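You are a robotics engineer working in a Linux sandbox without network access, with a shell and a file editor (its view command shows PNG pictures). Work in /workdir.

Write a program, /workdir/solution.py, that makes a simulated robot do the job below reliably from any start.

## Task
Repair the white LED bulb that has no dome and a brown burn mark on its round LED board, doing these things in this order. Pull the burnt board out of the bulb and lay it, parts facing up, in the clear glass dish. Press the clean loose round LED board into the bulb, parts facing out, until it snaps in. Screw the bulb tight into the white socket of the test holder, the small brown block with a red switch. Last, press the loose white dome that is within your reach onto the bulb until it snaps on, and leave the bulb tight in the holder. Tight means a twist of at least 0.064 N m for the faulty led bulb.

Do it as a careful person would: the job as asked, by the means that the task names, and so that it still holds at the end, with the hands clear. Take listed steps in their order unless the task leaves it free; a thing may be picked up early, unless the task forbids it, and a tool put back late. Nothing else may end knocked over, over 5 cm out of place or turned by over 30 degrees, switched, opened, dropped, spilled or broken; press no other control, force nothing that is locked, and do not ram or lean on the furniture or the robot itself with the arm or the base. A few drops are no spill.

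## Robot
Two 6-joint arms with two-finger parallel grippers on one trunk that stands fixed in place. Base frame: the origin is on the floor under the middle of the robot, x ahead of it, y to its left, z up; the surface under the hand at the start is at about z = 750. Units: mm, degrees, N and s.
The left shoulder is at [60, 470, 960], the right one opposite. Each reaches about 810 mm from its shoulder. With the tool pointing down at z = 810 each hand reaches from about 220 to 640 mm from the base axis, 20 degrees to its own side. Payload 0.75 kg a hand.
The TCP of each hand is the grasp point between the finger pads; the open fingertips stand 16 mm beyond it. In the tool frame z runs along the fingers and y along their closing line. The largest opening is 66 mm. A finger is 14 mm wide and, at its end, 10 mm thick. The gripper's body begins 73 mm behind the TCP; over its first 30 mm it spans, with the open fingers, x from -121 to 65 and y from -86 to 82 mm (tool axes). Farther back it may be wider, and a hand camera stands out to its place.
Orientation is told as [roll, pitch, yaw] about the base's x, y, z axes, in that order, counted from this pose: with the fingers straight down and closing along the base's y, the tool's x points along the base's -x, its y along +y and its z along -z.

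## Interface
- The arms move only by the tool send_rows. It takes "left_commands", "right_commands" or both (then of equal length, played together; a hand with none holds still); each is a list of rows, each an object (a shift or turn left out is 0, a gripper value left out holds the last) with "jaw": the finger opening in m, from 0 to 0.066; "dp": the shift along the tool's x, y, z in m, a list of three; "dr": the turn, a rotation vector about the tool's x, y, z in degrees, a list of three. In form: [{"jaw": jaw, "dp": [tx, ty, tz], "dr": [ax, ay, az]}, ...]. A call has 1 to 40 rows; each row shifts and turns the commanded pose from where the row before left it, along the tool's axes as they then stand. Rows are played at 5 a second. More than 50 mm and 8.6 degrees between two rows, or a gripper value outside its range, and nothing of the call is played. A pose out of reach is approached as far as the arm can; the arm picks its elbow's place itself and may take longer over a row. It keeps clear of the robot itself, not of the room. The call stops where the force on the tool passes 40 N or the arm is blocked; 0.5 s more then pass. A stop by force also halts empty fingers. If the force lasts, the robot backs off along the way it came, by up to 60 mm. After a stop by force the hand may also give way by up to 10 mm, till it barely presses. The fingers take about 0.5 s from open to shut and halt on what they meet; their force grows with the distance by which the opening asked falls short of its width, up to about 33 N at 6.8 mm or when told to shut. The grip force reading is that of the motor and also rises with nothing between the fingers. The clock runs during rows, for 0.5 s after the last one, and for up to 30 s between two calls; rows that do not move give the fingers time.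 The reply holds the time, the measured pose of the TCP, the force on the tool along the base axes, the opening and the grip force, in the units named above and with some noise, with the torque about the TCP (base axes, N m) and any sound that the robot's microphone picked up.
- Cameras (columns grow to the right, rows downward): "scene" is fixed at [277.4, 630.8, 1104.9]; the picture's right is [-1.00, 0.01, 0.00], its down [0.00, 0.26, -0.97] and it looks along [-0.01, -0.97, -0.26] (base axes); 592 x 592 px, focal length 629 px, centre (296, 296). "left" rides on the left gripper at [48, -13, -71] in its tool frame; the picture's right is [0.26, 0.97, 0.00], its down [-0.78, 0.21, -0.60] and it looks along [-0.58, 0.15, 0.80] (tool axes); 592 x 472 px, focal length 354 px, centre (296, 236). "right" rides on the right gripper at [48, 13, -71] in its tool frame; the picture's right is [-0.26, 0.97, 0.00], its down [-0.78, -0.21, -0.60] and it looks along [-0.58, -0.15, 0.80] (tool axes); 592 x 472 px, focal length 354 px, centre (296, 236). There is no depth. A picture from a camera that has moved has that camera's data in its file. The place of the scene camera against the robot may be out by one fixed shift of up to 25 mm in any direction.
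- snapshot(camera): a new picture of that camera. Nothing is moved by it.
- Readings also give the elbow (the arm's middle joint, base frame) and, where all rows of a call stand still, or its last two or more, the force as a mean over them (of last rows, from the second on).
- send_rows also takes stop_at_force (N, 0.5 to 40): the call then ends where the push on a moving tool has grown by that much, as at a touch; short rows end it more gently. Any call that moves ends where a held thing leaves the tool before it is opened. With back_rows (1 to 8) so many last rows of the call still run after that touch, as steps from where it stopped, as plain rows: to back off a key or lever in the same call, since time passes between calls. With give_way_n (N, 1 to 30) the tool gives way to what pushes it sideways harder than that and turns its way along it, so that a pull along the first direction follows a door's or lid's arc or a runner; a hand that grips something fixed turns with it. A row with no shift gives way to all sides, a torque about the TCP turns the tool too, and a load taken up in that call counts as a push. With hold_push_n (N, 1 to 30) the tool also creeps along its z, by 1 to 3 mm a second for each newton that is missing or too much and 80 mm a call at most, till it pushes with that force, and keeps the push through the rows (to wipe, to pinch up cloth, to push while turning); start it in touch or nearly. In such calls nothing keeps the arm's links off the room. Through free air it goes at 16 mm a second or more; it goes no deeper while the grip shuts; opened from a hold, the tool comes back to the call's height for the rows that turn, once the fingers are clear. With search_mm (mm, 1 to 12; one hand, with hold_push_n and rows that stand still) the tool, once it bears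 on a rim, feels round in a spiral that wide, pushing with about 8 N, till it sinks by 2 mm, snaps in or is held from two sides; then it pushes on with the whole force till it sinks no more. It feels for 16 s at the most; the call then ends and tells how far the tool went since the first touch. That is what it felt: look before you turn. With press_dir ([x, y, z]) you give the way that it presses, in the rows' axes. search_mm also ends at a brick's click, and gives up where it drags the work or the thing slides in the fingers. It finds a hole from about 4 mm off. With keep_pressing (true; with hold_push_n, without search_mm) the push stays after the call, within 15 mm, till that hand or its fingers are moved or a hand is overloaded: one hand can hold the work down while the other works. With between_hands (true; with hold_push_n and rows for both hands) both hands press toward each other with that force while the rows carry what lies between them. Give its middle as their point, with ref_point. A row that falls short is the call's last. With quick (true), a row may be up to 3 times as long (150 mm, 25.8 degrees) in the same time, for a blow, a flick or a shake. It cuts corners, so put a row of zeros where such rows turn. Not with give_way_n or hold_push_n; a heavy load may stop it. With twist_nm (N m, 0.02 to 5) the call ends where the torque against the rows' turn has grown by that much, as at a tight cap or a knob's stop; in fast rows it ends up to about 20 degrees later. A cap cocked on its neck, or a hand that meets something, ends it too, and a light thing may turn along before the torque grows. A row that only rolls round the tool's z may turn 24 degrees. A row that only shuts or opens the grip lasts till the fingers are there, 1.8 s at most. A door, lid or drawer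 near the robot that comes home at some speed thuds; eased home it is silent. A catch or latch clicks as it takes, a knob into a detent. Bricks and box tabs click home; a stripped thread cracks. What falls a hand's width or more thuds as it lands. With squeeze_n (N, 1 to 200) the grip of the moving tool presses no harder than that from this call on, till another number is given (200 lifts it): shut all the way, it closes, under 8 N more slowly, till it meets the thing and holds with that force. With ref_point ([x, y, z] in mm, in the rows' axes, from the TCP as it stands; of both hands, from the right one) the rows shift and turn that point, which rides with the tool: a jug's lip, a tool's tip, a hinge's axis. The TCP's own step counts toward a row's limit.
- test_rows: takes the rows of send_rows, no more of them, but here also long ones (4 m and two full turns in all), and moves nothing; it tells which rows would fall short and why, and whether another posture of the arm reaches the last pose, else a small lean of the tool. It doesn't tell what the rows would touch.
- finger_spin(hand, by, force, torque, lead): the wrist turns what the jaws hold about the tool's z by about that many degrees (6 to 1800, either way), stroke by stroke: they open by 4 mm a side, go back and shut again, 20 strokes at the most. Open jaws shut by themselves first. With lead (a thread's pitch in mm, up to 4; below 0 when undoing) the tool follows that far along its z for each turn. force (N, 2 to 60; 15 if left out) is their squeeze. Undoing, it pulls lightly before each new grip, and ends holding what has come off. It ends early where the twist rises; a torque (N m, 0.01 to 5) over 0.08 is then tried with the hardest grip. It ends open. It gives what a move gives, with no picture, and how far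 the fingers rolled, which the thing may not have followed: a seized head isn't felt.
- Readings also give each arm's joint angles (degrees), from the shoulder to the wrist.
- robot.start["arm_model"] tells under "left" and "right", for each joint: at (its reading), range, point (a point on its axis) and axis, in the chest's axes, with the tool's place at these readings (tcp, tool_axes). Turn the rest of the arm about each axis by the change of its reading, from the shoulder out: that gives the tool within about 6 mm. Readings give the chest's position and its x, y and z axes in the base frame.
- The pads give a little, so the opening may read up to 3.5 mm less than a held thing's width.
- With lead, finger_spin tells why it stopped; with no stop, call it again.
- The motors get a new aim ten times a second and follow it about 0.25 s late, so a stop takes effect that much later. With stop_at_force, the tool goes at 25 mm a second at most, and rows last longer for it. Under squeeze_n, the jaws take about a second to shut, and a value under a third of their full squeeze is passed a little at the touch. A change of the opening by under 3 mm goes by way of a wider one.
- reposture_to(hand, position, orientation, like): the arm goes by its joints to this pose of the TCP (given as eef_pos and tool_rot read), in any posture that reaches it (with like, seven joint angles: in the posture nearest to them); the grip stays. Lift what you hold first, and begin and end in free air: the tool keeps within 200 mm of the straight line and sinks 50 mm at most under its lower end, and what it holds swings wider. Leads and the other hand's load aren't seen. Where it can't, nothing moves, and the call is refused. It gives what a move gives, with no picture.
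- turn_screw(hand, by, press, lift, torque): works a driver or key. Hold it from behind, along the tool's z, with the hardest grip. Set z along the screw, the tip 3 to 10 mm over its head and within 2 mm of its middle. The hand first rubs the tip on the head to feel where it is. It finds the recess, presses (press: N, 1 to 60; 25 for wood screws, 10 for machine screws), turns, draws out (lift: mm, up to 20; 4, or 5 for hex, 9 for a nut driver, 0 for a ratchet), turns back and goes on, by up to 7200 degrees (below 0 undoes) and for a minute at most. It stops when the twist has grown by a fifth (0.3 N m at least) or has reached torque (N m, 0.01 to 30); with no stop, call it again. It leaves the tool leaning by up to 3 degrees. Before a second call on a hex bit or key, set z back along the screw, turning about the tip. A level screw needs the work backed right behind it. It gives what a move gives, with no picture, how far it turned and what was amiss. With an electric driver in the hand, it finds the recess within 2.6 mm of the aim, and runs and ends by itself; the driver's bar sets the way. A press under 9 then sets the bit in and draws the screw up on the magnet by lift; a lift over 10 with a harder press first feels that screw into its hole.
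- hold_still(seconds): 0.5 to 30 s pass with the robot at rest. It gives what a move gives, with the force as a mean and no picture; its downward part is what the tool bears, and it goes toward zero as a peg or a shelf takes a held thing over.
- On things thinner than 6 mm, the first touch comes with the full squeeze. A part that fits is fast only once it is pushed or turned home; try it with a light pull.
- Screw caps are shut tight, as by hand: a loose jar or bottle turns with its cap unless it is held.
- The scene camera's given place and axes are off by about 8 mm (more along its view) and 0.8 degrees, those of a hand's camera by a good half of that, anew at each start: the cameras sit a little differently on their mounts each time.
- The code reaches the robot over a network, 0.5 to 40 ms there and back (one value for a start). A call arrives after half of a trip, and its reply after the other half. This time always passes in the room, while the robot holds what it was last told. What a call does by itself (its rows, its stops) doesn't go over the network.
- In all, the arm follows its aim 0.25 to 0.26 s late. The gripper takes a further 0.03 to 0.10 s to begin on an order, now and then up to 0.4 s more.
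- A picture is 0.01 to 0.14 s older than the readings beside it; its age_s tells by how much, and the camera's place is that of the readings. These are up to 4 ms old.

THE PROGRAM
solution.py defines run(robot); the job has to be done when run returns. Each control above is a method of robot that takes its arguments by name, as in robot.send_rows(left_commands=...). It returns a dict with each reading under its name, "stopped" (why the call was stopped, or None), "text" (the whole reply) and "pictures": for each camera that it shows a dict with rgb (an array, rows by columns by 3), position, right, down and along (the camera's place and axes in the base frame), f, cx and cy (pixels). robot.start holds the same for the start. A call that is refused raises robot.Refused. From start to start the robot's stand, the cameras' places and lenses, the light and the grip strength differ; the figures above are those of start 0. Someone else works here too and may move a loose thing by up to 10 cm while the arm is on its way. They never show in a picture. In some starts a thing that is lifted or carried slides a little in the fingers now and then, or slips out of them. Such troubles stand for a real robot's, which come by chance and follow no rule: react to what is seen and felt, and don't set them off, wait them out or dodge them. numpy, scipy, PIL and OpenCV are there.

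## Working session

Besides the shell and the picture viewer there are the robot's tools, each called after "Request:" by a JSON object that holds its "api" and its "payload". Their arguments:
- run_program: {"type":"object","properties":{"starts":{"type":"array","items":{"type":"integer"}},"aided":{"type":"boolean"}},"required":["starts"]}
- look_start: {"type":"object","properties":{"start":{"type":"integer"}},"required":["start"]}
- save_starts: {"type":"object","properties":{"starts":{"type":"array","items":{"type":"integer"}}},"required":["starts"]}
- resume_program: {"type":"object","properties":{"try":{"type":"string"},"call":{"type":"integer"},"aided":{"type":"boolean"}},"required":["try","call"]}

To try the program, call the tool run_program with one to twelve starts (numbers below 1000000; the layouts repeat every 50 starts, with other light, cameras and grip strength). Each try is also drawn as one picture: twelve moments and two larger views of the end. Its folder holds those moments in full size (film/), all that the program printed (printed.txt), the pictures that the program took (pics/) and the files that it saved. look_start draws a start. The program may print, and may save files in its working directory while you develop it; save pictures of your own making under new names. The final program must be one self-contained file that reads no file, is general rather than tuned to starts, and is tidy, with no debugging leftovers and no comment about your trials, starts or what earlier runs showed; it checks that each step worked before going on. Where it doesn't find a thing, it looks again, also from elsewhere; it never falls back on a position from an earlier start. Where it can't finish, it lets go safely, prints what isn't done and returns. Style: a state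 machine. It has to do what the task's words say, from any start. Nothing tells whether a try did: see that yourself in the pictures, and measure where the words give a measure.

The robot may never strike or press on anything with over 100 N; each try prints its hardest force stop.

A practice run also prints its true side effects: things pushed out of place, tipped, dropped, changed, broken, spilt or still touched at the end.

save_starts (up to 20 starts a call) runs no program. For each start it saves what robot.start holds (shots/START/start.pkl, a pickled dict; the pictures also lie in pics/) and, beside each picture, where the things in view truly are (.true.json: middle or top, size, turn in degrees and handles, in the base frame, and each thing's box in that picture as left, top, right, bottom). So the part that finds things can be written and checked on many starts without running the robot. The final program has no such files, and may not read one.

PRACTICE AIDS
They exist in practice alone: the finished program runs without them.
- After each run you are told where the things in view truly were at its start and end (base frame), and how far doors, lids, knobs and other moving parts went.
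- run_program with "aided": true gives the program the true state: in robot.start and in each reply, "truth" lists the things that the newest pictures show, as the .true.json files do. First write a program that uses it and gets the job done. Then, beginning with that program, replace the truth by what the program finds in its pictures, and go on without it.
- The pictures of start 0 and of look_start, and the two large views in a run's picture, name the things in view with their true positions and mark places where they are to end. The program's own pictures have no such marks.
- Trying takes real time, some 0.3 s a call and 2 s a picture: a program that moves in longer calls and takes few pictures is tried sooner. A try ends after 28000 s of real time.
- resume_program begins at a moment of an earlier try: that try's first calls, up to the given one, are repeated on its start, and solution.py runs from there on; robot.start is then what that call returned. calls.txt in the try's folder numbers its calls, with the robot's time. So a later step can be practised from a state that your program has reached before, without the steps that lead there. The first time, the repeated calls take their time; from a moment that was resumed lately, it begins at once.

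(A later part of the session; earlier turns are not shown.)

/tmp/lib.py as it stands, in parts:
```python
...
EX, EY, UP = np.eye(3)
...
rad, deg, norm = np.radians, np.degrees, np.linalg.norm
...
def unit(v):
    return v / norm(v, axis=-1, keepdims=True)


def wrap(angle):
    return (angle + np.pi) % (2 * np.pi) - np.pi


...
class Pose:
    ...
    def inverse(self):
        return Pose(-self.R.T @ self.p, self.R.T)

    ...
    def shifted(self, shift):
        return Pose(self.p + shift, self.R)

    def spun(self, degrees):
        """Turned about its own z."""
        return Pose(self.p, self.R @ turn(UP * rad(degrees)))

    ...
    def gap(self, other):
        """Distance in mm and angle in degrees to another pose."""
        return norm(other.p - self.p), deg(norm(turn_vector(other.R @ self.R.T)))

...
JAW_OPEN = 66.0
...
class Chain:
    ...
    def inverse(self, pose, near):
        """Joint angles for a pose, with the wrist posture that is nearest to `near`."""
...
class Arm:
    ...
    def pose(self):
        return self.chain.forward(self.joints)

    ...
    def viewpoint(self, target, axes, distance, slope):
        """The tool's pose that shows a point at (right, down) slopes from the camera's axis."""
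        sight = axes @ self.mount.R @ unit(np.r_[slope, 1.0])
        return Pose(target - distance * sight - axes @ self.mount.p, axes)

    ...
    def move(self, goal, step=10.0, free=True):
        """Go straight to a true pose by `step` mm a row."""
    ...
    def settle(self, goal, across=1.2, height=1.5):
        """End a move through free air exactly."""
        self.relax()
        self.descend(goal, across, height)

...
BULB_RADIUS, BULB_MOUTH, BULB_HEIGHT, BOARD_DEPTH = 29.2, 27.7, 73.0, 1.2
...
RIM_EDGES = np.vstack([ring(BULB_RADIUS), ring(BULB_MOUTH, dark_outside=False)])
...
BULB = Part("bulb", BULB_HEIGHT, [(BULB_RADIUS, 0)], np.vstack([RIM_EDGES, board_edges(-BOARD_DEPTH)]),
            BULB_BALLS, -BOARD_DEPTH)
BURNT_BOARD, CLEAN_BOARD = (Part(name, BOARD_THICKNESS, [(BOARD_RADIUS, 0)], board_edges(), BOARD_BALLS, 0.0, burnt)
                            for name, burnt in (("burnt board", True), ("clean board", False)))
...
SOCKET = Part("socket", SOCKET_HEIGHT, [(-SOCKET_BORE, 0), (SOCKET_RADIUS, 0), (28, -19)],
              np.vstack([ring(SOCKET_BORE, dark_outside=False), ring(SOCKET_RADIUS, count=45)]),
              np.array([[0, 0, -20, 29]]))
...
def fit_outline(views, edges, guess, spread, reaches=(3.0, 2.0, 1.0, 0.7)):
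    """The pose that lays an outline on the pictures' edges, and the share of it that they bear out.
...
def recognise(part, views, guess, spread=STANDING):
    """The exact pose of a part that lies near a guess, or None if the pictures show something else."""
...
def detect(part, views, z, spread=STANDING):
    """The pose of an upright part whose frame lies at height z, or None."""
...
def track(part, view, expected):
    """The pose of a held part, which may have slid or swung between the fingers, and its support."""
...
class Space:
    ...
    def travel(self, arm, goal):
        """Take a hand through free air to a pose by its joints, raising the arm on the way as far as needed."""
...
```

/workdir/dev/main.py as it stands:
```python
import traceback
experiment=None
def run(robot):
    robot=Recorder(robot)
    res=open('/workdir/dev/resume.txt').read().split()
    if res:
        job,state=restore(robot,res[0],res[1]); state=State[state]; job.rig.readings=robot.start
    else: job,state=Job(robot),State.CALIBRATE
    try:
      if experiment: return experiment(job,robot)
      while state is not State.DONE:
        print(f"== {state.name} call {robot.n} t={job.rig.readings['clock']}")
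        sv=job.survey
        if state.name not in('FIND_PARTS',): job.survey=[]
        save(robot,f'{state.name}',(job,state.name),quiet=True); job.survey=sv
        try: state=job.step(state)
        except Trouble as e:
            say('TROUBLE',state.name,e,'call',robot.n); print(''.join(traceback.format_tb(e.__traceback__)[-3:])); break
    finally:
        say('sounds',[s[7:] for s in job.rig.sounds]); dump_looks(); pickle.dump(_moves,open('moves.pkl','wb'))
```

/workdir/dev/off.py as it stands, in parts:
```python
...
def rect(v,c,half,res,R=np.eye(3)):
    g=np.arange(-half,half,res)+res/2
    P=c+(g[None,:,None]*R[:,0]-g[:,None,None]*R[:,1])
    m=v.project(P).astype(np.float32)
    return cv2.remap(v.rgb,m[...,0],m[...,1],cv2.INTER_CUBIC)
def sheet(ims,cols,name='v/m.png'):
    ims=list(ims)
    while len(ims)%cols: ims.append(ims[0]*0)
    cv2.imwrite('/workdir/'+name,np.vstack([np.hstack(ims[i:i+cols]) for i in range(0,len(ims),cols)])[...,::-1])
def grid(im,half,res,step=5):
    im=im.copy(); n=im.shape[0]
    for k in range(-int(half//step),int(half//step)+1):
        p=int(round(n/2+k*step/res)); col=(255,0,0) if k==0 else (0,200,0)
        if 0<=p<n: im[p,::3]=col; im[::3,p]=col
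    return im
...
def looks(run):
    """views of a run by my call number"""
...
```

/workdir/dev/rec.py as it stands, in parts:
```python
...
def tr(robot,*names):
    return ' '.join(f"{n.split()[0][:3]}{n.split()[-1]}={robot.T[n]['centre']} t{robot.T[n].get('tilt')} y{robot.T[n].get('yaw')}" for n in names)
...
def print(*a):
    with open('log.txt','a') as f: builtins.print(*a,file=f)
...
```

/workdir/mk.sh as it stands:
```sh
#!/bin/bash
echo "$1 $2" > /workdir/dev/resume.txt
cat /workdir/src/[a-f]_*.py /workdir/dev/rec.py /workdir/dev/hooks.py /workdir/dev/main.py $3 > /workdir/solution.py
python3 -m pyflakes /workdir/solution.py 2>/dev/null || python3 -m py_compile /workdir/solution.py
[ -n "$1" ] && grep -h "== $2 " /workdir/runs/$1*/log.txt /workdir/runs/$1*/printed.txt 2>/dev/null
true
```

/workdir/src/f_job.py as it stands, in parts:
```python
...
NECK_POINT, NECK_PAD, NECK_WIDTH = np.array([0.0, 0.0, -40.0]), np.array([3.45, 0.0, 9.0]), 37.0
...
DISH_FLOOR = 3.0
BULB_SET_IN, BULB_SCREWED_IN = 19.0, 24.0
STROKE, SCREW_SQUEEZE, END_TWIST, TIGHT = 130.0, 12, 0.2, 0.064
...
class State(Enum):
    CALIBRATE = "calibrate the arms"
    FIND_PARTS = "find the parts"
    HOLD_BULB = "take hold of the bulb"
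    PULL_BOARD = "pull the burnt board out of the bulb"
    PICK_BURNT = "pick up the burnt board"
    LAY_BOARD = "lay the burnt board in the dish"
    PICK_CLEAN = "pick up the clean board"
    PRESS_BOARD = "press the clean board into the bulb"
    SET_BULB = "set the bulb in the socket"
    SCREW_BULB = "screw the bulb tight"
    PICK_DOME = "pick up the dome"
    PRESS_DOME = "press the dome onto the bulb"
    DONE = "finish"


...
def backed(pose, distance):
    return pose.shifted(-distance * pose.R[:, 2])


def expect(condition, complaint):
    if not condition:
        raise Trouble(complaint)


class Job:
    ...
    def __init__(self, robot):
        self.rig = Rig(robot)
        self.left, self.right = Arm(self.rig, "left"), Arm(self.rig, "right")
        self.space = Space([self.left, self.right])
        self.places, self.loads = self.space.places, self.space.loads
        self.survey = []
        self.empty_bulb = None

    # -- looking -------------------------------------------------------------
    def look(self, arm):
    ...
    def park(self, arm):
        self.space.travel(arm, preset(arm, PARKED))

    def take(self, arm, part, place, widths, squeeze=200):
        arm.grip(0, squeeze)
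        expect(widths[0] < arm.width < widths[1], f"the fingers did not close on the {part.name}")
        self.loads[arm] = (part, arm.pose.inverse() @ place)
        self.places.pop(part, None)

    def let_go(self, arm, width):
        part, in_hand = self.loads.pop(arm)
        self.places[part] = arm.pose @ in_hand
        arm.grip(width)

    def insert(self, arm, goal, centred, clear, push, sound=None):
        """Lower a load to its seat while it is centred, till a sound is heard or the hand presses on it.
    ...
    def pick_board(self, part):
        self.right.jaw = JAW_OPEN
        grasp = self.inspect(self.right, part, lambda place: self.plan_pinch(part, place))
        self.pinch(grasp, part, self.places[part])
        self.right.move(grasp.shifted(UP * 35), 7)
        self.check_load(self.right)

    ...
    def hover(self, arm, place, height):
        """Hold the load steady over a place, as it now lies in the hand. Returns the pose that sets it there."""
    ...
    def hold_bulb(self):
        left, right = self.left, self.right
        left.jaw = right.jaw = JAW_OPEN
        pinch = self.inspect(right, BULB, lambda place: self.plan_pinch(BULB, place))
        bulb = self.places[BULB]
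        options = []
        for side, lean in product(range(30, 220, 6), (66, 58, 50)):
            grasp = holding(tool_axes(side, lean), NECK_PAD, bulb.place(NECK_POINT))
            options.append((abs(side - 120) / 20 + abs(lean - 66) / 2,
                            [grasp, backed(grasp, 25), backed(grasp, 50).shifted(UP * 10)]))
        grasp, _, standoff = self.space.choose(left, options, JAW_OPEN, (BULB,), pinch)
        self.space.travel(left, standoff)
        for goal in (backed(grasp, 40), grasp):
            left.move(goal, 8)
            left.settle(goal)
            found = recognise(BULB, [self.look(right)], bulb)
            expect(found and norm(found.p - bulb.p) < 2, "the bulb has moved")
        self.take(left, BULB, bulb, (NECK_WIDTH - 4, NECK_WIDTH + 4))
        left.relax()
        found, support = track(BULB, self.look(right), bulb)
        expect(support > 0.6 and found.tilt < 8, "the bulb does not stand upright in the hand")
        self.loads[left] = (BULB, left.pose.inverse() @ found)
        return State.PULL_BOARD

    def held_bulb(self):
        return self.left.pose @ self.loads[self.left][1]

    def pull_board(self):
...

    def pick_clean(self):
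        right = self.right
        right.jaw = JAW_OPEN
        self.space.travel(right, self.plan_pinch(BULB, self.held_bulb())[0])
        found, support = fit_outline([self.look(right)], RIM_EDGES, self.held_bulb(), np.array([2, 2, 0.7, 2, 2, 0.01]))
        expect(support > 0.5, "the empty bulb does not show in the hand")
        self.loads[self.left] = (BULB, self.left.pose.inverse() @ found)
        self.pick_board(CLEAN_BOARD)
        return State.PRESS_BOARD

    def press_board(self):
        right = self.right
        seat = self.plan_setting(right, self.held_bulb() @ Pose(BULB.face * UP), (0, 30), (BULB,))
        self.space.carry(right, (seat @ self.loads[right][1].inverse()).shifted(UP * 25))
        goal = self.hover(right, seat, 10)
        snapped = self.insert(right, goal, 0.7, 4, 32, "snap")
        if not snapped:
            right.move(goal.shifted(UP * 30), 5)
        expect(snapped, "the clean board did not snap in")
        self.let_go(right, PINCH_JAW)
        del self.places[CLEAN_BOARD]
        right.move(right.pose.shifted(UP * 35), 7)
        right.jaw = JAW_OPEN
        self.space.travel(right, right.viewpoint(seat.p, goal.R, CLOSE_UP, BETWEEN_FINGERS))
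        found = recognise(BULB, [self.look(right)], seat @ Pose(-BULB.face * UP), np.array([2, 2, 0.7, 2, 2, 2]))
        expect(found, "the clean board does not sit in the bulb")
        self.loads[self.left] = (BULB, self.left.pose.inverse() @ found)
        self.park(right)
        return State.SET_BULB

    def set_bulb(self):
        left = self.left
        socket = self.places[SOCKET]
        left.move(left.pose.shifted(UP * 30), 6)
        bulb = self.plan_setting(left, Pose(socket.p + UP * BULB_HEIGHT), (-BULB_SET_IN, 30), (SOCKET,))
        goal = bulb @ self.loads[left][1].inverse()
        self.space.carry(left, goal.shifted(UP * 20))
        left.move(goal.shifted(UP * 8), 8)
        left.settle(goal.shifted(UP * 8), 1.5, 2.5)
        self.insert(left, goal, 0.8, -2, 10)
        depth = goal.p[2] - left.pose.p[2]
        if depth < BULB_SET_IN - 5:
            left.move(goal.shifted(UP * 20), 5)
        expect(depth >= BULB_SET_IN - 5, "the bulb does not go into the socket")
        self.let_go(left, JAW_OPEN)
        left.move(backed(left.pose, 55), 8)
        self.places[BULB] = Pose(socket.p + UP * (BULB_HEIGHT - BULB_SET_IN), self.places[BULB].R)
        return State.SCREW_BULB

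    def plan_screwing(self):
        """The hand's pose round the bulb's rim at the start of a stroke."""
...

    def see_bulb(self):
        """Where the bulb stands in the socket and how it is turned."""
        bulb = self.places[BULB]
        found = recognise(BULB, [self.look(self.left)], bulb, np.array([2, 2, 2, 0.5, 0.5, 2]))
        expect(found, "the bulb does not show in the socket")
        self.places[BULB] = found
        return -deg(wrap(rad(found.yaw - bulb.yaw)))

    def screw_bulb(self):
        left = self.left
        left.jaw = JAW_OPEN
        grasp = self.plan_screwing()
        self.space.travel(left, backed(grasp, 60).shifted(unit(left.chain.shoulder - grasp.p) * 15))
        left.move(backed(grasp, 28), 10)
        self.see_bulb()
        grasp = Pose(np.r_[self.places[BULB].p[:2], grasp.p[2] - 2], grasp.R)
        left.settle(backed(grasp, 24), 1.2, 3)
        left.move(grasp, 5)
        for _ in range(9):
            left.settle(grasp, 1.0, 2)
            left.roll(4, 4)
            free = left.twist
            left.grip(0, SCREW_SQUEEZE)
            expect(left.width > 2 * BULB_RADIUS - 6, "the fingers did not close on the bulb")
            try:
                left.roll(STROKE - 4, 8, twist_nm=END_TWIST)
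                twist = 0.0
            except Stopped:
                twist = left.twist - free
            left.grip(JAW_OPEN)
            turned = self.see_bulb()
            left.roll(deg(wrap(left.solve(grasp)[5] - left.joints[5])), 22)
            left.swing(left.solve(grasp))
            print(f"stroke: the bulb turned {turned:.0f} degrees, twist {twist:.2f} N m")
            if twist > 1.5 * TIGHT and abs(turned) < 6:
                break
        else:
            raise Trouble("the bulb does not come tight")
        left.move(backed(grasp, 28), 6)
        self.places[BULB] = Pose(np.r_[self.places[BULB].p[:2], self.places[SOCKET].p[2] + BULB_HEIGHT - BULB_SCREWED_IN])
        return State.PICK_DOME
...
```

Request:
{"api": "resume_program", "payload": {"try": "041_start1", "call": 196, "aided": true}}

```text
start 1: the program ran to its end; ended at 289 s after 130 calls; force stops 0; side effects: bulb is still touched; picture: runs/043_start1/film.png
truly, at the start (base frame, mm): faulty led bulb middle [420.0, 0.0, 786.0], turned -90.0 degrees; faulty led board middle [420.0, 0.0, 827.0], turned -90.0 degrees; glass dish middle [420.0, -200.0, 763.0], turned -90.0 degrees; bulb test holder middle [597.0, 169.0, 775.0], turned -90.0 degrees; new led board middle [400.0, -100.0, 757.0], turned -90.0 degrees; bulb diffuser middle [410.0, 120.0, 768.0], turned -90.0 degrees; black crocodile clip middle [573.0, -89.0, 754.0], turned 176.0 degrees; green hook clip middle [589.0, -45.0, 753.0], turned 99.0 degrees; yellow hook clip middle [601.0, -43.0, 753.0], turned 96.0 degrees; bulb test switch middle [596.0, 136.0, 778.0], turned to -12.0 degrees (shut -12.0, open 12.0); red hook clip middle [615.0, -54.0, 753.0], turned 103.0 degrees
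truly, at the end (base frame, mm): faulty led bulb middle [597.0, 200.0, 818.0], turned -63.0 degrees; faulty led board middle [423.0, -199.0, 761.0], turned -87.0 degrees; glass dish middle [420.0, -200.0, 763.0], turned -90.0 degrees; bulb test holder middle [597.0, 169.0, 775.0], turned -90.0 degrees; new led board middle [597.0, 200.0, 858.0], turned -53.0 degrees; bulb test switch middle [596.0, 136.0, 778.0], turned to -12.0 degrees (shut -12.0, open 12.0); bulb test holder cord middle [591.0, 279.0, 767.0]; hot air wand middle [674.0, 210.0, 780.0], turned 90.0 degrees; bulb diffuser middle [410.0, 120.0, 768.0], turned -90.0 degrees; usb lead socket middle [627.0, -26.0, 754.0], turned 95.0 degrees; yellow hook clip middle [601.0, -43.0, 753.0], turned 96.0 degrees; green hook clip middle [589.0, -45.0, 753.0], turned 99.0 degrees; red lead plug middle [637.0, -55.0, 754.0], turned 104.0 degrees; red hook clip middle [615.0, -54.0, 753.0], turned 103.0 degrees; hot air hose middle [736.0, -41.0, 765.0]; black crocodile clip middle [573.0, -89.0, 754.0], turned 176.0 degrees
truly, parts that move: bulb test switch turns from -12 (shut) to 12 (open) degrees: -12 at the start, -12 to -12 on the way, -12 at the end
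sounds ['pop', 'snap']
```

```bash
cd /workdir && cut -c1-190 runs/043*/log.txt | grep -v 'File\|\^\^\|descend' | awk '/^   \[/{split($0,a,"]"); n=split(a[1],b," "); printf "%s ", b[n]; next} {print}'; cat > t.py <<'EOF'
exec(open('dev/off.py').read())
V=looks('043'); ks=sorted(V)
sheet([V[k].rgb for k in ks[:4]],2)
EOF
python3 t.py
```

```text
  choose left [584.3 209.1 819.4] side 132 lean 67>135 gap 31 term 5 pose 0 q [-18.  53.  92.  43. -37. -24.]
socket [590.1 204.9 799.4] inhand [-33.9   1.9  -7. ] [-91.8   2.  -39.6]
hover (0, 0) model mid [-0.4 -0.6 44. ] tilt [-0.1 -0.1] faubulb=[596.0, 198.0, 846.0] t2 y-68.0 newboard=[597.0, 198.0, 886.0] t2 y-58.0 [-7.0, 3.5, 5.6]
8. 4.8 3.5 -0.8 -1.5 -3.3 -3.6 -4.6 -6.1 -6.5 -7.2 -9.7 -12.1 -16.1 -17.6 -18.6 -19.1 -19.2 in model mid [ 2.8 -0.9 17.9] tilt [-0.3  0.5] faubulb=[600.0, 198.0, 820.0] t5 y-66.0 newboard=[602.0, 196.0, 860.0] t5 y-56.0 [-2.1, 1.9, 0.3]
hover (0, 2) model mid [ 0.1  1.1 44.6] tilt [-0.1 -0. ] faubulb=[597.0, 200.0, 847.0] t4 y-66.0 newboard=[599.0, 198.0, 887.0] t4 y-56.0 [15.4, -3.5, -9.7]
8.6 10.3 7. 3.8 1.6 1. -1.1 -1.5 -4.5 -4.9 -6.4 -6.4 -9.9 -11.1 -15.2 -16.3 -19.6 -23.7 -26.4 -27.1 -27.2 in model mid [ 3.   2.4 10.2] tilt [-0.8  0.6] faubulb=[600.0, 201.0, 813.0] t3 y-66.0 newboard=[601.0, 199.0, 853.0] t3 y-56.0 [8.6, -2.2, -4.6]
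hover (0, 1) model mid [ 0.8  1.1 43.8] tilt [-0.1  0.2] faubulb=[598.0, 200.0, 846.0] t4 y-66.0 newboard=[600.0, 198.0, 886.0] t4 y-56.0 [7.2, -1.2, -6.0]
7.8 7.4 7. 3.5 2.4 1.8 0.7 -3.7 -6.2 -7.9 -8.3 -12.1 -14.4 -15.9 -19.6 -23. -26.1 -27.1 -27.2 in model mid [1.6 0.1 9.1] tilt [-0.2  0.2] faubulb=[598.0, 199.0, 812.0] t4 y-66.0 newboard=[600.0, 197.0, 852.0] t4 y-55.0 [5.0, -1.3, -5.5]
hover (0, 3.5) model mid [-0.1  4.  43.6] tilt [ 0.1 -0. ] faubulb=[597.0, 203.0, 847.0] t1 y-65.0 newboard=[596.0, 203.0, 888.0] t1 y-54.0 [3.1, -0.3, -9.2]
7.6 8.7 6.1 4.5 1.9 -2.8 -4.2 -5.7 -6.9 -8.6 -12. -13.6 -16.9 -20. -22.4 -22.6 -22.7 in model mid [ 0.1  1.2 13.7] tilt [-0.2  0.2] faubulb=[597.0, 200.0, 818.0] t0 y-64.0 newboard=[597.0, 200.0, 858.0] t0 y-54.0 [-2.0, 0.3, -4.7]
hover (-2, 2) model mid [-1.7  2.6 45.3] tilt [ 0.1 -0.1] faubulb=[595.0, 201.0, 849.0] t1 y-64.0 newboard=[595.0, 201.0, 889.0] t1 y-54.0 [2.0, 0.0, -4.4]
9.3 10.8 7. 4.7 2.1 -0.3 -1.7 -1.5 -2.5 -4.5 -4.3 -6.6 -8.7 -11.5 -15.3 -17.4 -20.1 -21.3 -22.4 -22.4 in model mid [-0.6  1.6 13.9] tilt [-0.2  0.2] faubulb=[597.0, 200.0, 818.0] t0 y-63.0 newboard=[597.0, 200.0, 858.0] t0 y-53.0 [4.0, -0.9, -3.1]
sounds ['pop', 'snap']
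```

View /workdir/v/m.png

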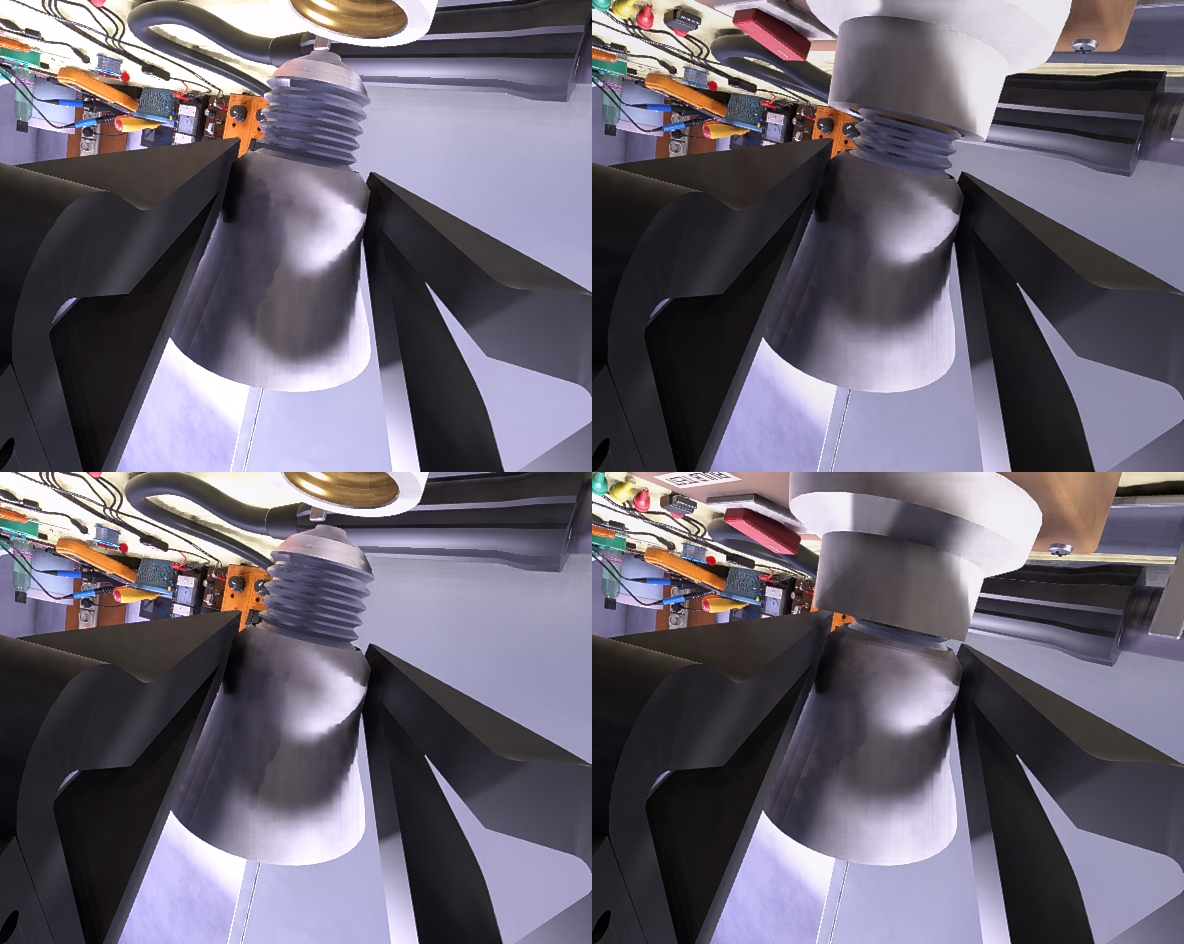

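```bash
cd /workdir && cat > t.py <<'EOF'
exec(open('dev/off.py').read())
V=looks('043'); ks=sorted(V)
S=np.array([590.1,204.9,799.4])
ims=[]
for k,rim in ((ks[9],S+[0,0,54.3]),(ks[8],S+[-1.5,1.2,54.3+31])):
    v=V[k]; d=v.camera.p-rim; print(d); e=unit(d*[1,1,0]); R=np.array([np.cross(UP,e),UP,e]).T
    ims.append(grid(rect(v,rim-UP*35,45,0.125,R),45,0.125))
sheet(ims,2)
EOF
python3 t.py
```

```text
[-74.61  58.15 -50.27]
[-74.49  57.8  -49.36]
```

View /workdir/v/m.png

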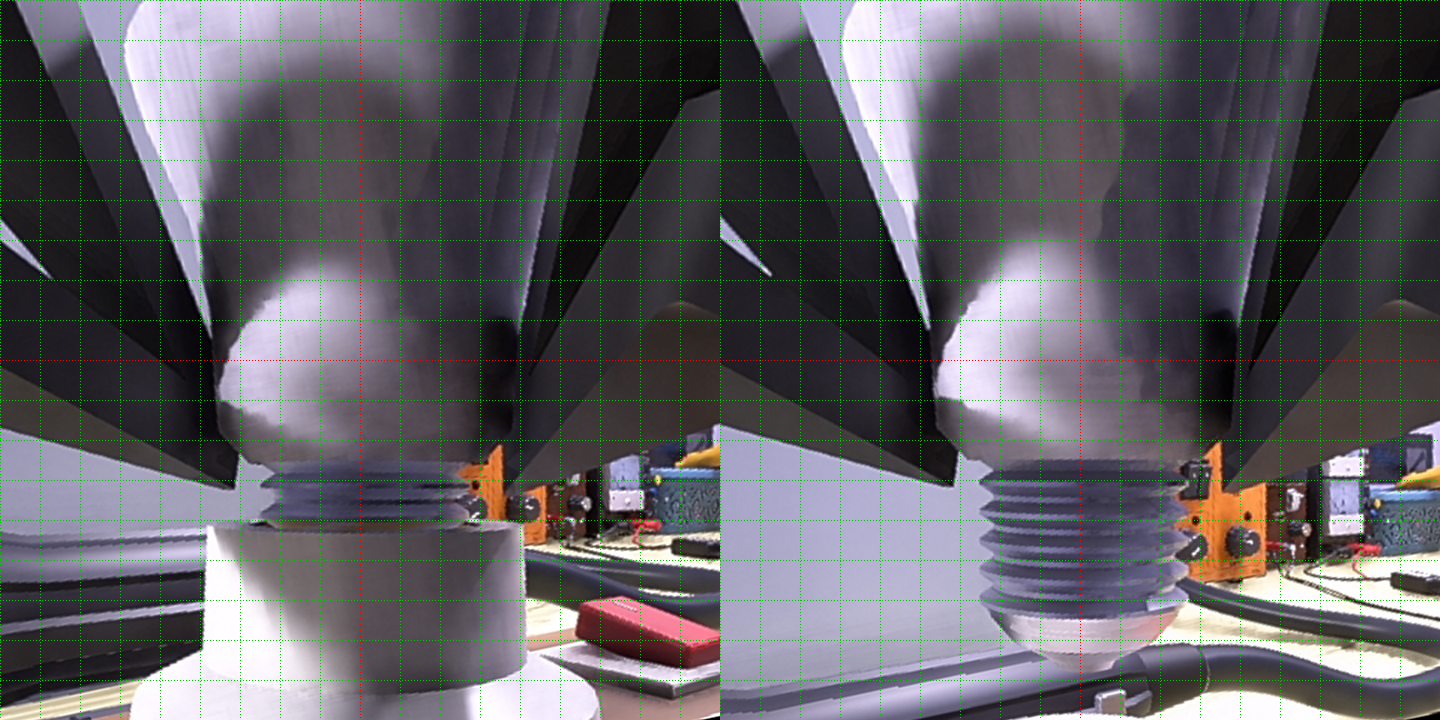

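```bash
cd /workdir && python3 - <<'EOF'
p='src/f_job.py'; s=open(p).read()
s=s.replace('''    SCREW_BULB = "screw the bulb tight"
''','''    RESEAT_BULB = "set the bulb straight in the socket"
    SCREW_BULB = "screw the bulb tight"
''')
s=s.replace("        self.empty_bulb = None\n","        self.over_bulb = None\n")
s=s.replace("BULB_SET_IN, BULB_SCREWED_IN = 19.0, 24.0","BULB_SET_IN, BULB_SCREWED_IN, BULB_SUNK = 19.0, 24.0, 29.0")
s=s.replace('''        bulb = self.places[BULB]
        options = []
        for side, lean in product(range(30, 220, 6)''','''        bulb, self.over_bulb = self.places[BULB], right.pose
        options = []
        for side, lean in product(range(30, 220, 6)''')
s=s.replace('''        found, support = track(BULB, self.look(right), bulb)
        expect(support > 0.6 and found.tilt < 8, "the bulb does not stand upright in the hand")
        self.loads[left] = (BULB, left.pose.inverse() @ found)
        return State.PULL_BOARD

    def held_bulb(self):
        return self.left.pose @ self.loads[self.left][1]
''','''        self.measure_bulb(BULB.edges, 2.0)
        return State.PULL_BOARD

    def held_bulb(self):
        return self.left.pose @ self.loads[self.left][1]

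    def measure_bulb(self, edges, slide=0.4):
        """See from above how the held bulb has swung about its neck."""
        self.right.jaw = JAW_OPEN
        if self.right.pose.gap(self.over_bulb)[0] > 15:
            self.space.travel(self.right, self.over_bulb)
        view, neck = self.look(self.right), self.held_bulb() @ Pose(NECK_POINT)
        found, support = fit_outline([view], edges - np.r_[NECK_POINT, [0] * 6], neck, np.r_[[slide] * 3, 3, 3, 3])
        found = found @ Pose(-NECK_POINT)
        free, fs = fit_outline([view], edges, found, np.array([2, 2, 2, 4, 4, 3]))
        print('  bulb', found.p, deg(found.R[:2, 2]), 'sup %.2f' % support, 'free', free.p - found.p, deg(free.R[:2, 2]), 'before', deg(neck.R[:2, 2]), tr(self.rig.robot, 'faulty led bulb'))
        expect(support > 0.5 and found.tilt < 10, "the bulb does not stand upright in the hand")
        self.loads[self.left] = (BULB, self.left.pose.inverse() @ found)
        return view
''')
a=s.index("    def pick_clean(self):"); b=s.index("        self.pick_board(CLEAN_BOARD)")
s=s[:a]+'''    def pick_clean(self):
        self.measure_bulb(RIM_EDGES)
'''+s[b:]
a=s.index("        right.jaw = JAW_OPEN\n        self.space.travel(right, right.viewpoint(seat.p"); b=s.index("        self.park(right)\n        return State.SET_BULB")
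s=s[:a]+'''        view = self.measure_bulb(RIM_EDGES)
        found = recognise(BULB, [view], self.held_bulb(), np.array([0.5, 0.5, 0.5, 0.5, 0.5, 2]))
        expect(found, "the clean board does not sit in the bulb")
        self.loads[self.left] = (BULB, self.left.pose.inverse() @ self.held_bulb().spun(found.yaw - self.held_bulb().yaw))
'''+s[b:]
s=s.replace('''        self.insert(left, goal, 0.8, -2, 10)
        depth = goal.p[2] - left.pose.p[2]
''','''        self.insert(left, goal, 0.8, -2, 7)
        depth = goal.p[2] - left.pose.p[2]
        print('  depth', depth, tr(self.rig.robot, 'faulty led bulb'))
''')
a=s.index("    def see_bulb(self):"); b=s.index("        for _ in range(9):\n            left.settle(grasp, 1.0, 2)")
s=s[:a]+'''    def see_bulb(self):
        """Measure the bulb in the socket. Returns by how many degrees it has turned clockwise."""
        bulb = self.places[BULB]
        found = recognise(BULB, [self.look(self.left)], bulb, np.array([2, 2, 2, 0.5, 0.5, 2]))
        expect(found, "the bulb does not show in the socket")
        self.places[BULB] = found
        return -deg(wrap(rad(found.yaw - bulb.yaw)))

    def reach_for_bulb(self):
        """Find the bulb in the socket and bring the open fingers round its rim. Returns that grasp."""
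        left, socket = self.left, self.places[SOCKET]
        left.jaw = JAW_OPEN
        self.places[BULB] = Pose(socket.p + UP * (BULB_HEIGHT - BULB_SET_IN))
        grasp = self.plan_screwing()
        if left.pose.gap(grasp)[0] > 45:
            self.space.travel(left, backed(grasp, 60).shifted(unit(left.chain.shoulder - grasp.p) * 15))
        left.move(backed(grasp, 30), 10)
        view = self.look(left)
        for depth in (BULB_SET_IN, BULB_SUNK, BULB_SCREWED_IN):
            found = detect(BULB, [view], socket.p[2] + BULB_HEIGHT - depth, np.array([3, 3, 3, 3, 3, 2]))
            if found:
                break
        expect(found and norm((found.p - socket.p)[:2]) < 15, "the bulb does not show in the socket")
        print('  in socket', found.p - socket.p, deg(found.R[:2, 2]), tr(self.rig.robot, 'faulty led bulb'))
        self.places[BULB] = found
        grasp = Pose(found.p - 2 * UP, grasp.R)
        left.move(backed(grasp, 24), 10)
        left.settle(backed(grasp, 24), 1.2, 3)
        left.move(grasp, 5)
        return grasp

    def thread_has_caught(self):
        offset = self.places[BULB].p - self.places[SOCKET].p
        return norm(offset[:2]) < 3 and BULB_HEIGHT - offset[2] < BULB_SUNK - 2.5

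    def reseat_bulb(self):
        left, socket = self.left, self.places[SOCKET]
        grasp = self.reach_for_bulb()
        left.settle(grasp, 1.0, 2)
        self.take(left, BULB, self.places[BULB], (2 * BULB_RADIUS - 6, 2 * BULB_RADIUS + 2), SCREW_SQUEEZE)
        seat = Pose(socket.p + UP * (BULB_HEIGHT - BULB_SET_IN)).spun(self.held_bulb().yaw)
        left.move(left.pose.shifted(UP * (seat.p[2] + 9 - self.held_bulb().p[2])), 4, free=False)
        self.insert(left, self.hover(left, seat, 9), 0.7, 3, 7)
        self.let_go(left, JAW_OPEN)
        return State.SCREW_BULB

    def screw_bulb(self):
        left = self.left
        grasp = self.reach_for_bulb()
        if not self.thread_has_caught():
            return State.RESEAT_BULB
'''+s[b:]
open(p,'w').write(s)
EOF
./mk.sh 042_start1 SCREW_BULB
```

```text
== SCREW_BULB call 225 t=215.7
```

Request:
{"api": "resume_program", "payload": {"try": "042_start1", "call": 225, "aided": true}}

```text
start 1: the program ran to its end; ended at 276 s after 63 calls; force stops 0; side effects: none; picture: runs/044_start1/film.png
truly, at the start (base frame, mm): faulty led bulb middle [420.0, 0.0, 786.0], turned -90.0 degrees; faulty led board middle [420.0, 0.0, 827.0], turned -90.0 degrees; glass dish middle [420.0, -200.0, 763.0], turned -90.0 degrees; bulb test holder middle [597.0, 169.0, 775.0], turned -90.0 degrees; new led board middle [400.0, -100.0, 757.0], turned -90.0 degrees; bulb diffuser middle [410.0, 120.0, 768.0], turned -90.0 degrees; black crocodile clip middle [573.0, -89.0, 754.0], turned 176.0 degrees; green hook clip middle [589.0, -45.0, 753.0], turned 99.0 degrees; yellow hook clip middle [601.0, -43.0, 753.0], turned 96.0 degrees; bulb test switch middle [596.0, 136.0, 778.0],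 turned to -12.0 degrees (shut -12.0, open 12.0); red hook clip middle [615.0, -54.0, 753.0], turned 103.0 degrees
truly, at the end (base frame, mm): faulty led bulb middle [597.0, 200.0, 818.0], turned -77.0 degrees; faulty led board middle [423.0, -199.0, 761.0], turned -87.0 degrees; glass dish middle [420.0, -200.0, 763.0], turned -90.0 degrees; bulb test holder middle [597.0, 169.0, 775.0], turned -90.0 degrees; new led board middle [597.0, 200.0, 858.0], turned -67.0 degrees; bulb test switch middle [596.0, 136.0, 778.0], turned to -12.0 degrees (shut -12.0, open 12.0); hot air wand middle [674.0, 210.0, 780.0], turned 90.0 degrees; bulb test holder cord middle [591.0, 279.0, 767.0]; bulb diffuser middle [410.0, 120.0, 768.0], turned -90.0 degrees; usb lead socket middle [627.0, -26.0, 754.0], turned 95.0 degrees; yellow hook clip middle [601.0, -43.0, 753.0], turned 96.0 degrees; green hook clip middle [589.0, -45.0, 753.0], turned 99.0 degrees; red lead plug middle [637.0, -55.0, 754.0], turned 104.0 degrees; red hook clip middle [615.0, -54.0, 753.0], turned 103.0 degrees; hot air hose middle [736.0, -41.0, 765.0]; black crocodile clip middle [573.0, -89.0, 754.0], turned 176.0 degrees
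truly, parts that move: bulb test switch turns from -12 (shut) to 12 (open) degrees: -12 at the start, -12 to -12 on the way, -12 at the end; white cupboard door turns from 0 (shut) to 100 (open) degrees: 0 at the start, 0 to 0 on the way, 0 at the end
TROUBLE SCREW_BULB the bulb does not show in the socket call 288
sounds ['pop', 'snap']
```

```bash
cd /workdir && cat > lg.sh <<'EOF'
#!/bin/bash
# compact log of a run
cat /workdir/runs/$1*/log.txt | sed -n "/== ${2:-}/,\$p" | grep -v 'File\|\^\^\|^    [a-z]' | grep -v "${3:-XXXX}" | cut -c1-170 | awk '/^   \[/{split($0,a,"]"); sub(/ *\[ */,"",a[1]); n=split(a[1],b," "); printf "%s(%.1f) ", b[n], sqrt(b[1]^2+b[2]^2); f=1; next} {if(f)print ""; f=0; print}'
EOF
chmod +x lg.sh; ./lg.sh 044
```

```text
== SCREW_BULB call 225 t=215.5
  choose left [590.1 204.9 853.4] side 130 lean 10>153 gap 20 term 4 pose 0 q [-27.  60.  42.   0.  68.  23.]
  in socket [ 2.9 -1.1 52.4] [ 1.8 -2. ] faubulb=[597.0, 200.0, 818.0] t0 y-68.0
  descend left 3 [ 0.   1.  -0.3] elbow 40 bias [ -7.   9.   6.  28. -33. -30.]
== RESEAT_BULB call 238 t=231.9
  choose left [590.1 204.9 853.4] side 130 lean 10>153 gap 20 term 4 pose 0 q [-27.  60.  42.   0.  68.  23.]
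  in socket [ 2.9 -0.9 52.9] [ 2.5 -1.2] faubulb=[597.0, 200.0, 818.0] t0 y-68.0
  descend left 2 [-0.2  0.7 -2.8] elbow 42 bias [  7.  41. -77. -11.  18.   0.]
  descend left 5 [-0.4 -0.7 -0.4] elbow 40 bias [  7.  -4.  -1. -11.   3.   0.]
  descend left 2 [-0.3 -0.8 -1. ] elbow 45 bias [ -4. -49.  23.   6.  -2.  -8.]
  load [-1.5  1.7  0.7] [-2.8 -1.6  3.1] w 56.7 sup 0.94
  descend left 2 [-0.2  0.1 -1.5] elbow 40 bias [ -4.  40. -74.  30.  29.  -5.]
  load [-0.1  0.1  0.1] [ 0.1 -0.1  0.1] w 56.7 sup 0.9
10.4(0.2) 8.4(0.1) 4.3(1.8) 4.3(1.8) 4.4(1.4) 4.4(0.1) 4.2(0.3) 4.1(1.2) 3.7(1.1) 3.6(0.7) 2.8(0.4) 1.1(0.4) -0.(0.9) -0.(0.8) -0.1(0.9) -2.7(1.0) -6.7(1.5) -8.(1.4) 
== SCREW_BULB call 285 t=273.0
  choose left [590.1 204.9 853.4] side 130 lean 10>153 gap 20 term 4 pose 0 q [-27.  60.  42.   0.  68.  23.]
TROUBLE SCREW_BULB the bulb does not show in the socket call 288

sounds ['pop', 'snap']
```

```bash
cd /workdir && ls && wc -l src/*.py && cat mk.sh lg.sh && cat dev/main.py dev/hooks.py
```

```text
__pycache__
an3.py
an4.py
ba.py
chk.py
chk2.py
crop.py
dev
fit.py
grid.py
kin.py
lg.sh
mk.sh
mont.py
pics
rep.py
runs
sheet.py
shots
solution.py
src
src_old
src_v1
start0
t.py
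tab.py
v
   98 src/a_geometry.py
  313 src/b_arm.py
  182 src/c_calibration.py
  307 src/d_vision.py
  133 src/e_space.py
  500 src/f_job.py
 1533 total
#!/bin/bash
echo "$1 $2" > /workdir/dev/resume.txt
cat /workdir/src/[a-f]_*.py /workdir/dev/rec.py /workdir/dev/hooks.py /workdir/dev/main.py $3 > /workdir/solution.py
python3 -m pyflakes /workdir/solution.py 2>/dev/null || python3 -m py_compile /workdir/solution.py
[ -n "$1" ] && grep -h "== $2 " /workdir/runs/$1*/log.txt /workdir/runs/$1*/printed.txt 2>/dev/null
true
#!/bin/bash
# compact log of a run
cat /workdir/runs/$1*/log.txt | sed -n "/== ${2:-}/,\$p" | grep -v 'File\|\^\^\|^    [a-z]' | grep -v "${3:-XXXX}" | cut -c1-170 | awk '/^   \[/{split($0,a,"]"); sub(/ *\[ */,"",a[1]); n=split(a[1],b," "); printf "%s(%.1f) ", b[n], sqrt(b[1]^2+b[2]^2); f=1; next} {if(f)print ""; f=0; print}'
import traceback
experiment=None
def run(robot):
    robot=Recorder(robot)
    res=open('/workdir/dev/resume.txt').read().split()
    if res:
        job,state=restore(robot,res[0],res[1]); state=State[state]; job.rig.readings=robot.start
    else: job,state=Job(robot),State.CALIBRATE
    try:
      if experiment: return experiment(job,robot)
      while state is not State.DONE:
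        print(f"== {state.name} call {robot.n} t={job.rig.readings['clock']}")
        sv=job.survey
        if state.name not in('FIND_PARTS',): job.survey=[]
        save(robot,f'{state.name}',(job,state.name),quiet=True); job.survey=sv
        try: state=job.step(state)
        except Trouble as e:
            say('TROUBLE',state.name,e,'call',robot.n); print(''.join(traceback.format_tb(e.__traceback__)[-3:])); break
    finally:
        say('sounds',[s[7:] for s in job.rig.sounds]); dump_looks(); pickle.dump(_moves,open('moves.pkl','wb'))
def _hook(cls,name,after):
    f=getattr(cls,name)
    def g(self,*a,**k):
        r=f(self,*a,**k); after(self,r,*a,**k); return r
    setattr(cls,name,g)
def _desc(P): 
    z=-P.R[:,2]; return f"{P.p} side {deg(bearing(P.R[:,0])):.0f} lean {deg(np.arccos(z[2])):.0f}>{deg(bearing(z)):.0f}"
import builtins
_gl=[0]
def min(*a,**k):
    if len(a)==1 and isinstance(a[0],list): _gl[0]=a[0]
    return builtins.min(*a,**k)
def _chosen(s,r,arm,o,w,t=(),oa=None):
    g=[(s.clearance(arm,p,w,t,oa),int(np.argmin(_gl[0])),i) for i,p in enumerate(r)]; g=builtins.min(g)
    print('  choose',arm.hand,_desc(r[0]),'gap %.0f term %d pose %d'%g,'q',deg(arm.solve(r[0])).round())
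_hook(Space,'choose',_chosen)
_cl=Job.check_load
def _check(s,arm):
    b=s.loads[arm][1]; r=_cl(s,arm); d=b.inverse()@r
    print('  load',d.p,deg(turn_vector(d.R)),'w',arm.width,'sup',round(_last[0],2)); return r
Job.check_load=_check
_last=[0]; _tr=track
def track(*a):
    r=_tr(*a); _last[0]=r[1]; return r
_st=Arm.descend
def _settle(s,goal,*a,**k):
    n=s.rig.robot.n; _st(s,goal,*a,**k); n=s.rig.robot.n-n
    print('  descend',s.hand,n,goal.place(FINGERTIP)-s.pose.place(FINGERTIP),'elbow',round(deg(s.joints[2])),'bias',(100*deg(s.bias)).round())
Arm.descend=_settle
_al=Arm.look
_views=[]
def _look(s,*a,**k):
    v=_al(s,*a,**k); _views.append((s.rig.robot.n,v,dict(s.rig.robot.T))); return v
Arm.look=_look
def dump_looks():
    pickle.dump([dict(n=n,T=T,f=v.f,centre=v.centre,camera=(v.camera.p,v.camera.R),mount=(v.arm.mount.p,v.arm.mount.R),hand=v.arm.hand,joints=v.joints,width=v.width,cover=v.cover) for n,v,T in _views],open('looks.pkl','wb'))
_moves=[]
_ac=Arm.call
def _call(s,control,**k):
    b=s.read_joints(); t=s.rig.readings['clock']
    try: _ac(s,control,**k)
    finally:
        if control=='reposture_to': c=Pose(np.array(k['position']),Rotation.from_euler('xyz',k['orientation'],degrees=True).as_matrix()@TOOL_DOWN)
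        else: c=s.command
        a=s.read_joints(); _moves.append((s.rig.robot.n,s.hand,control,len(k.get(s.hand+'_commands',[])),b,s.chain.inverse(c,a),a,s.rig.readings['clock']-t,s.reading('ft_force'),s.reading('moment')))
Arm.call=_call
```

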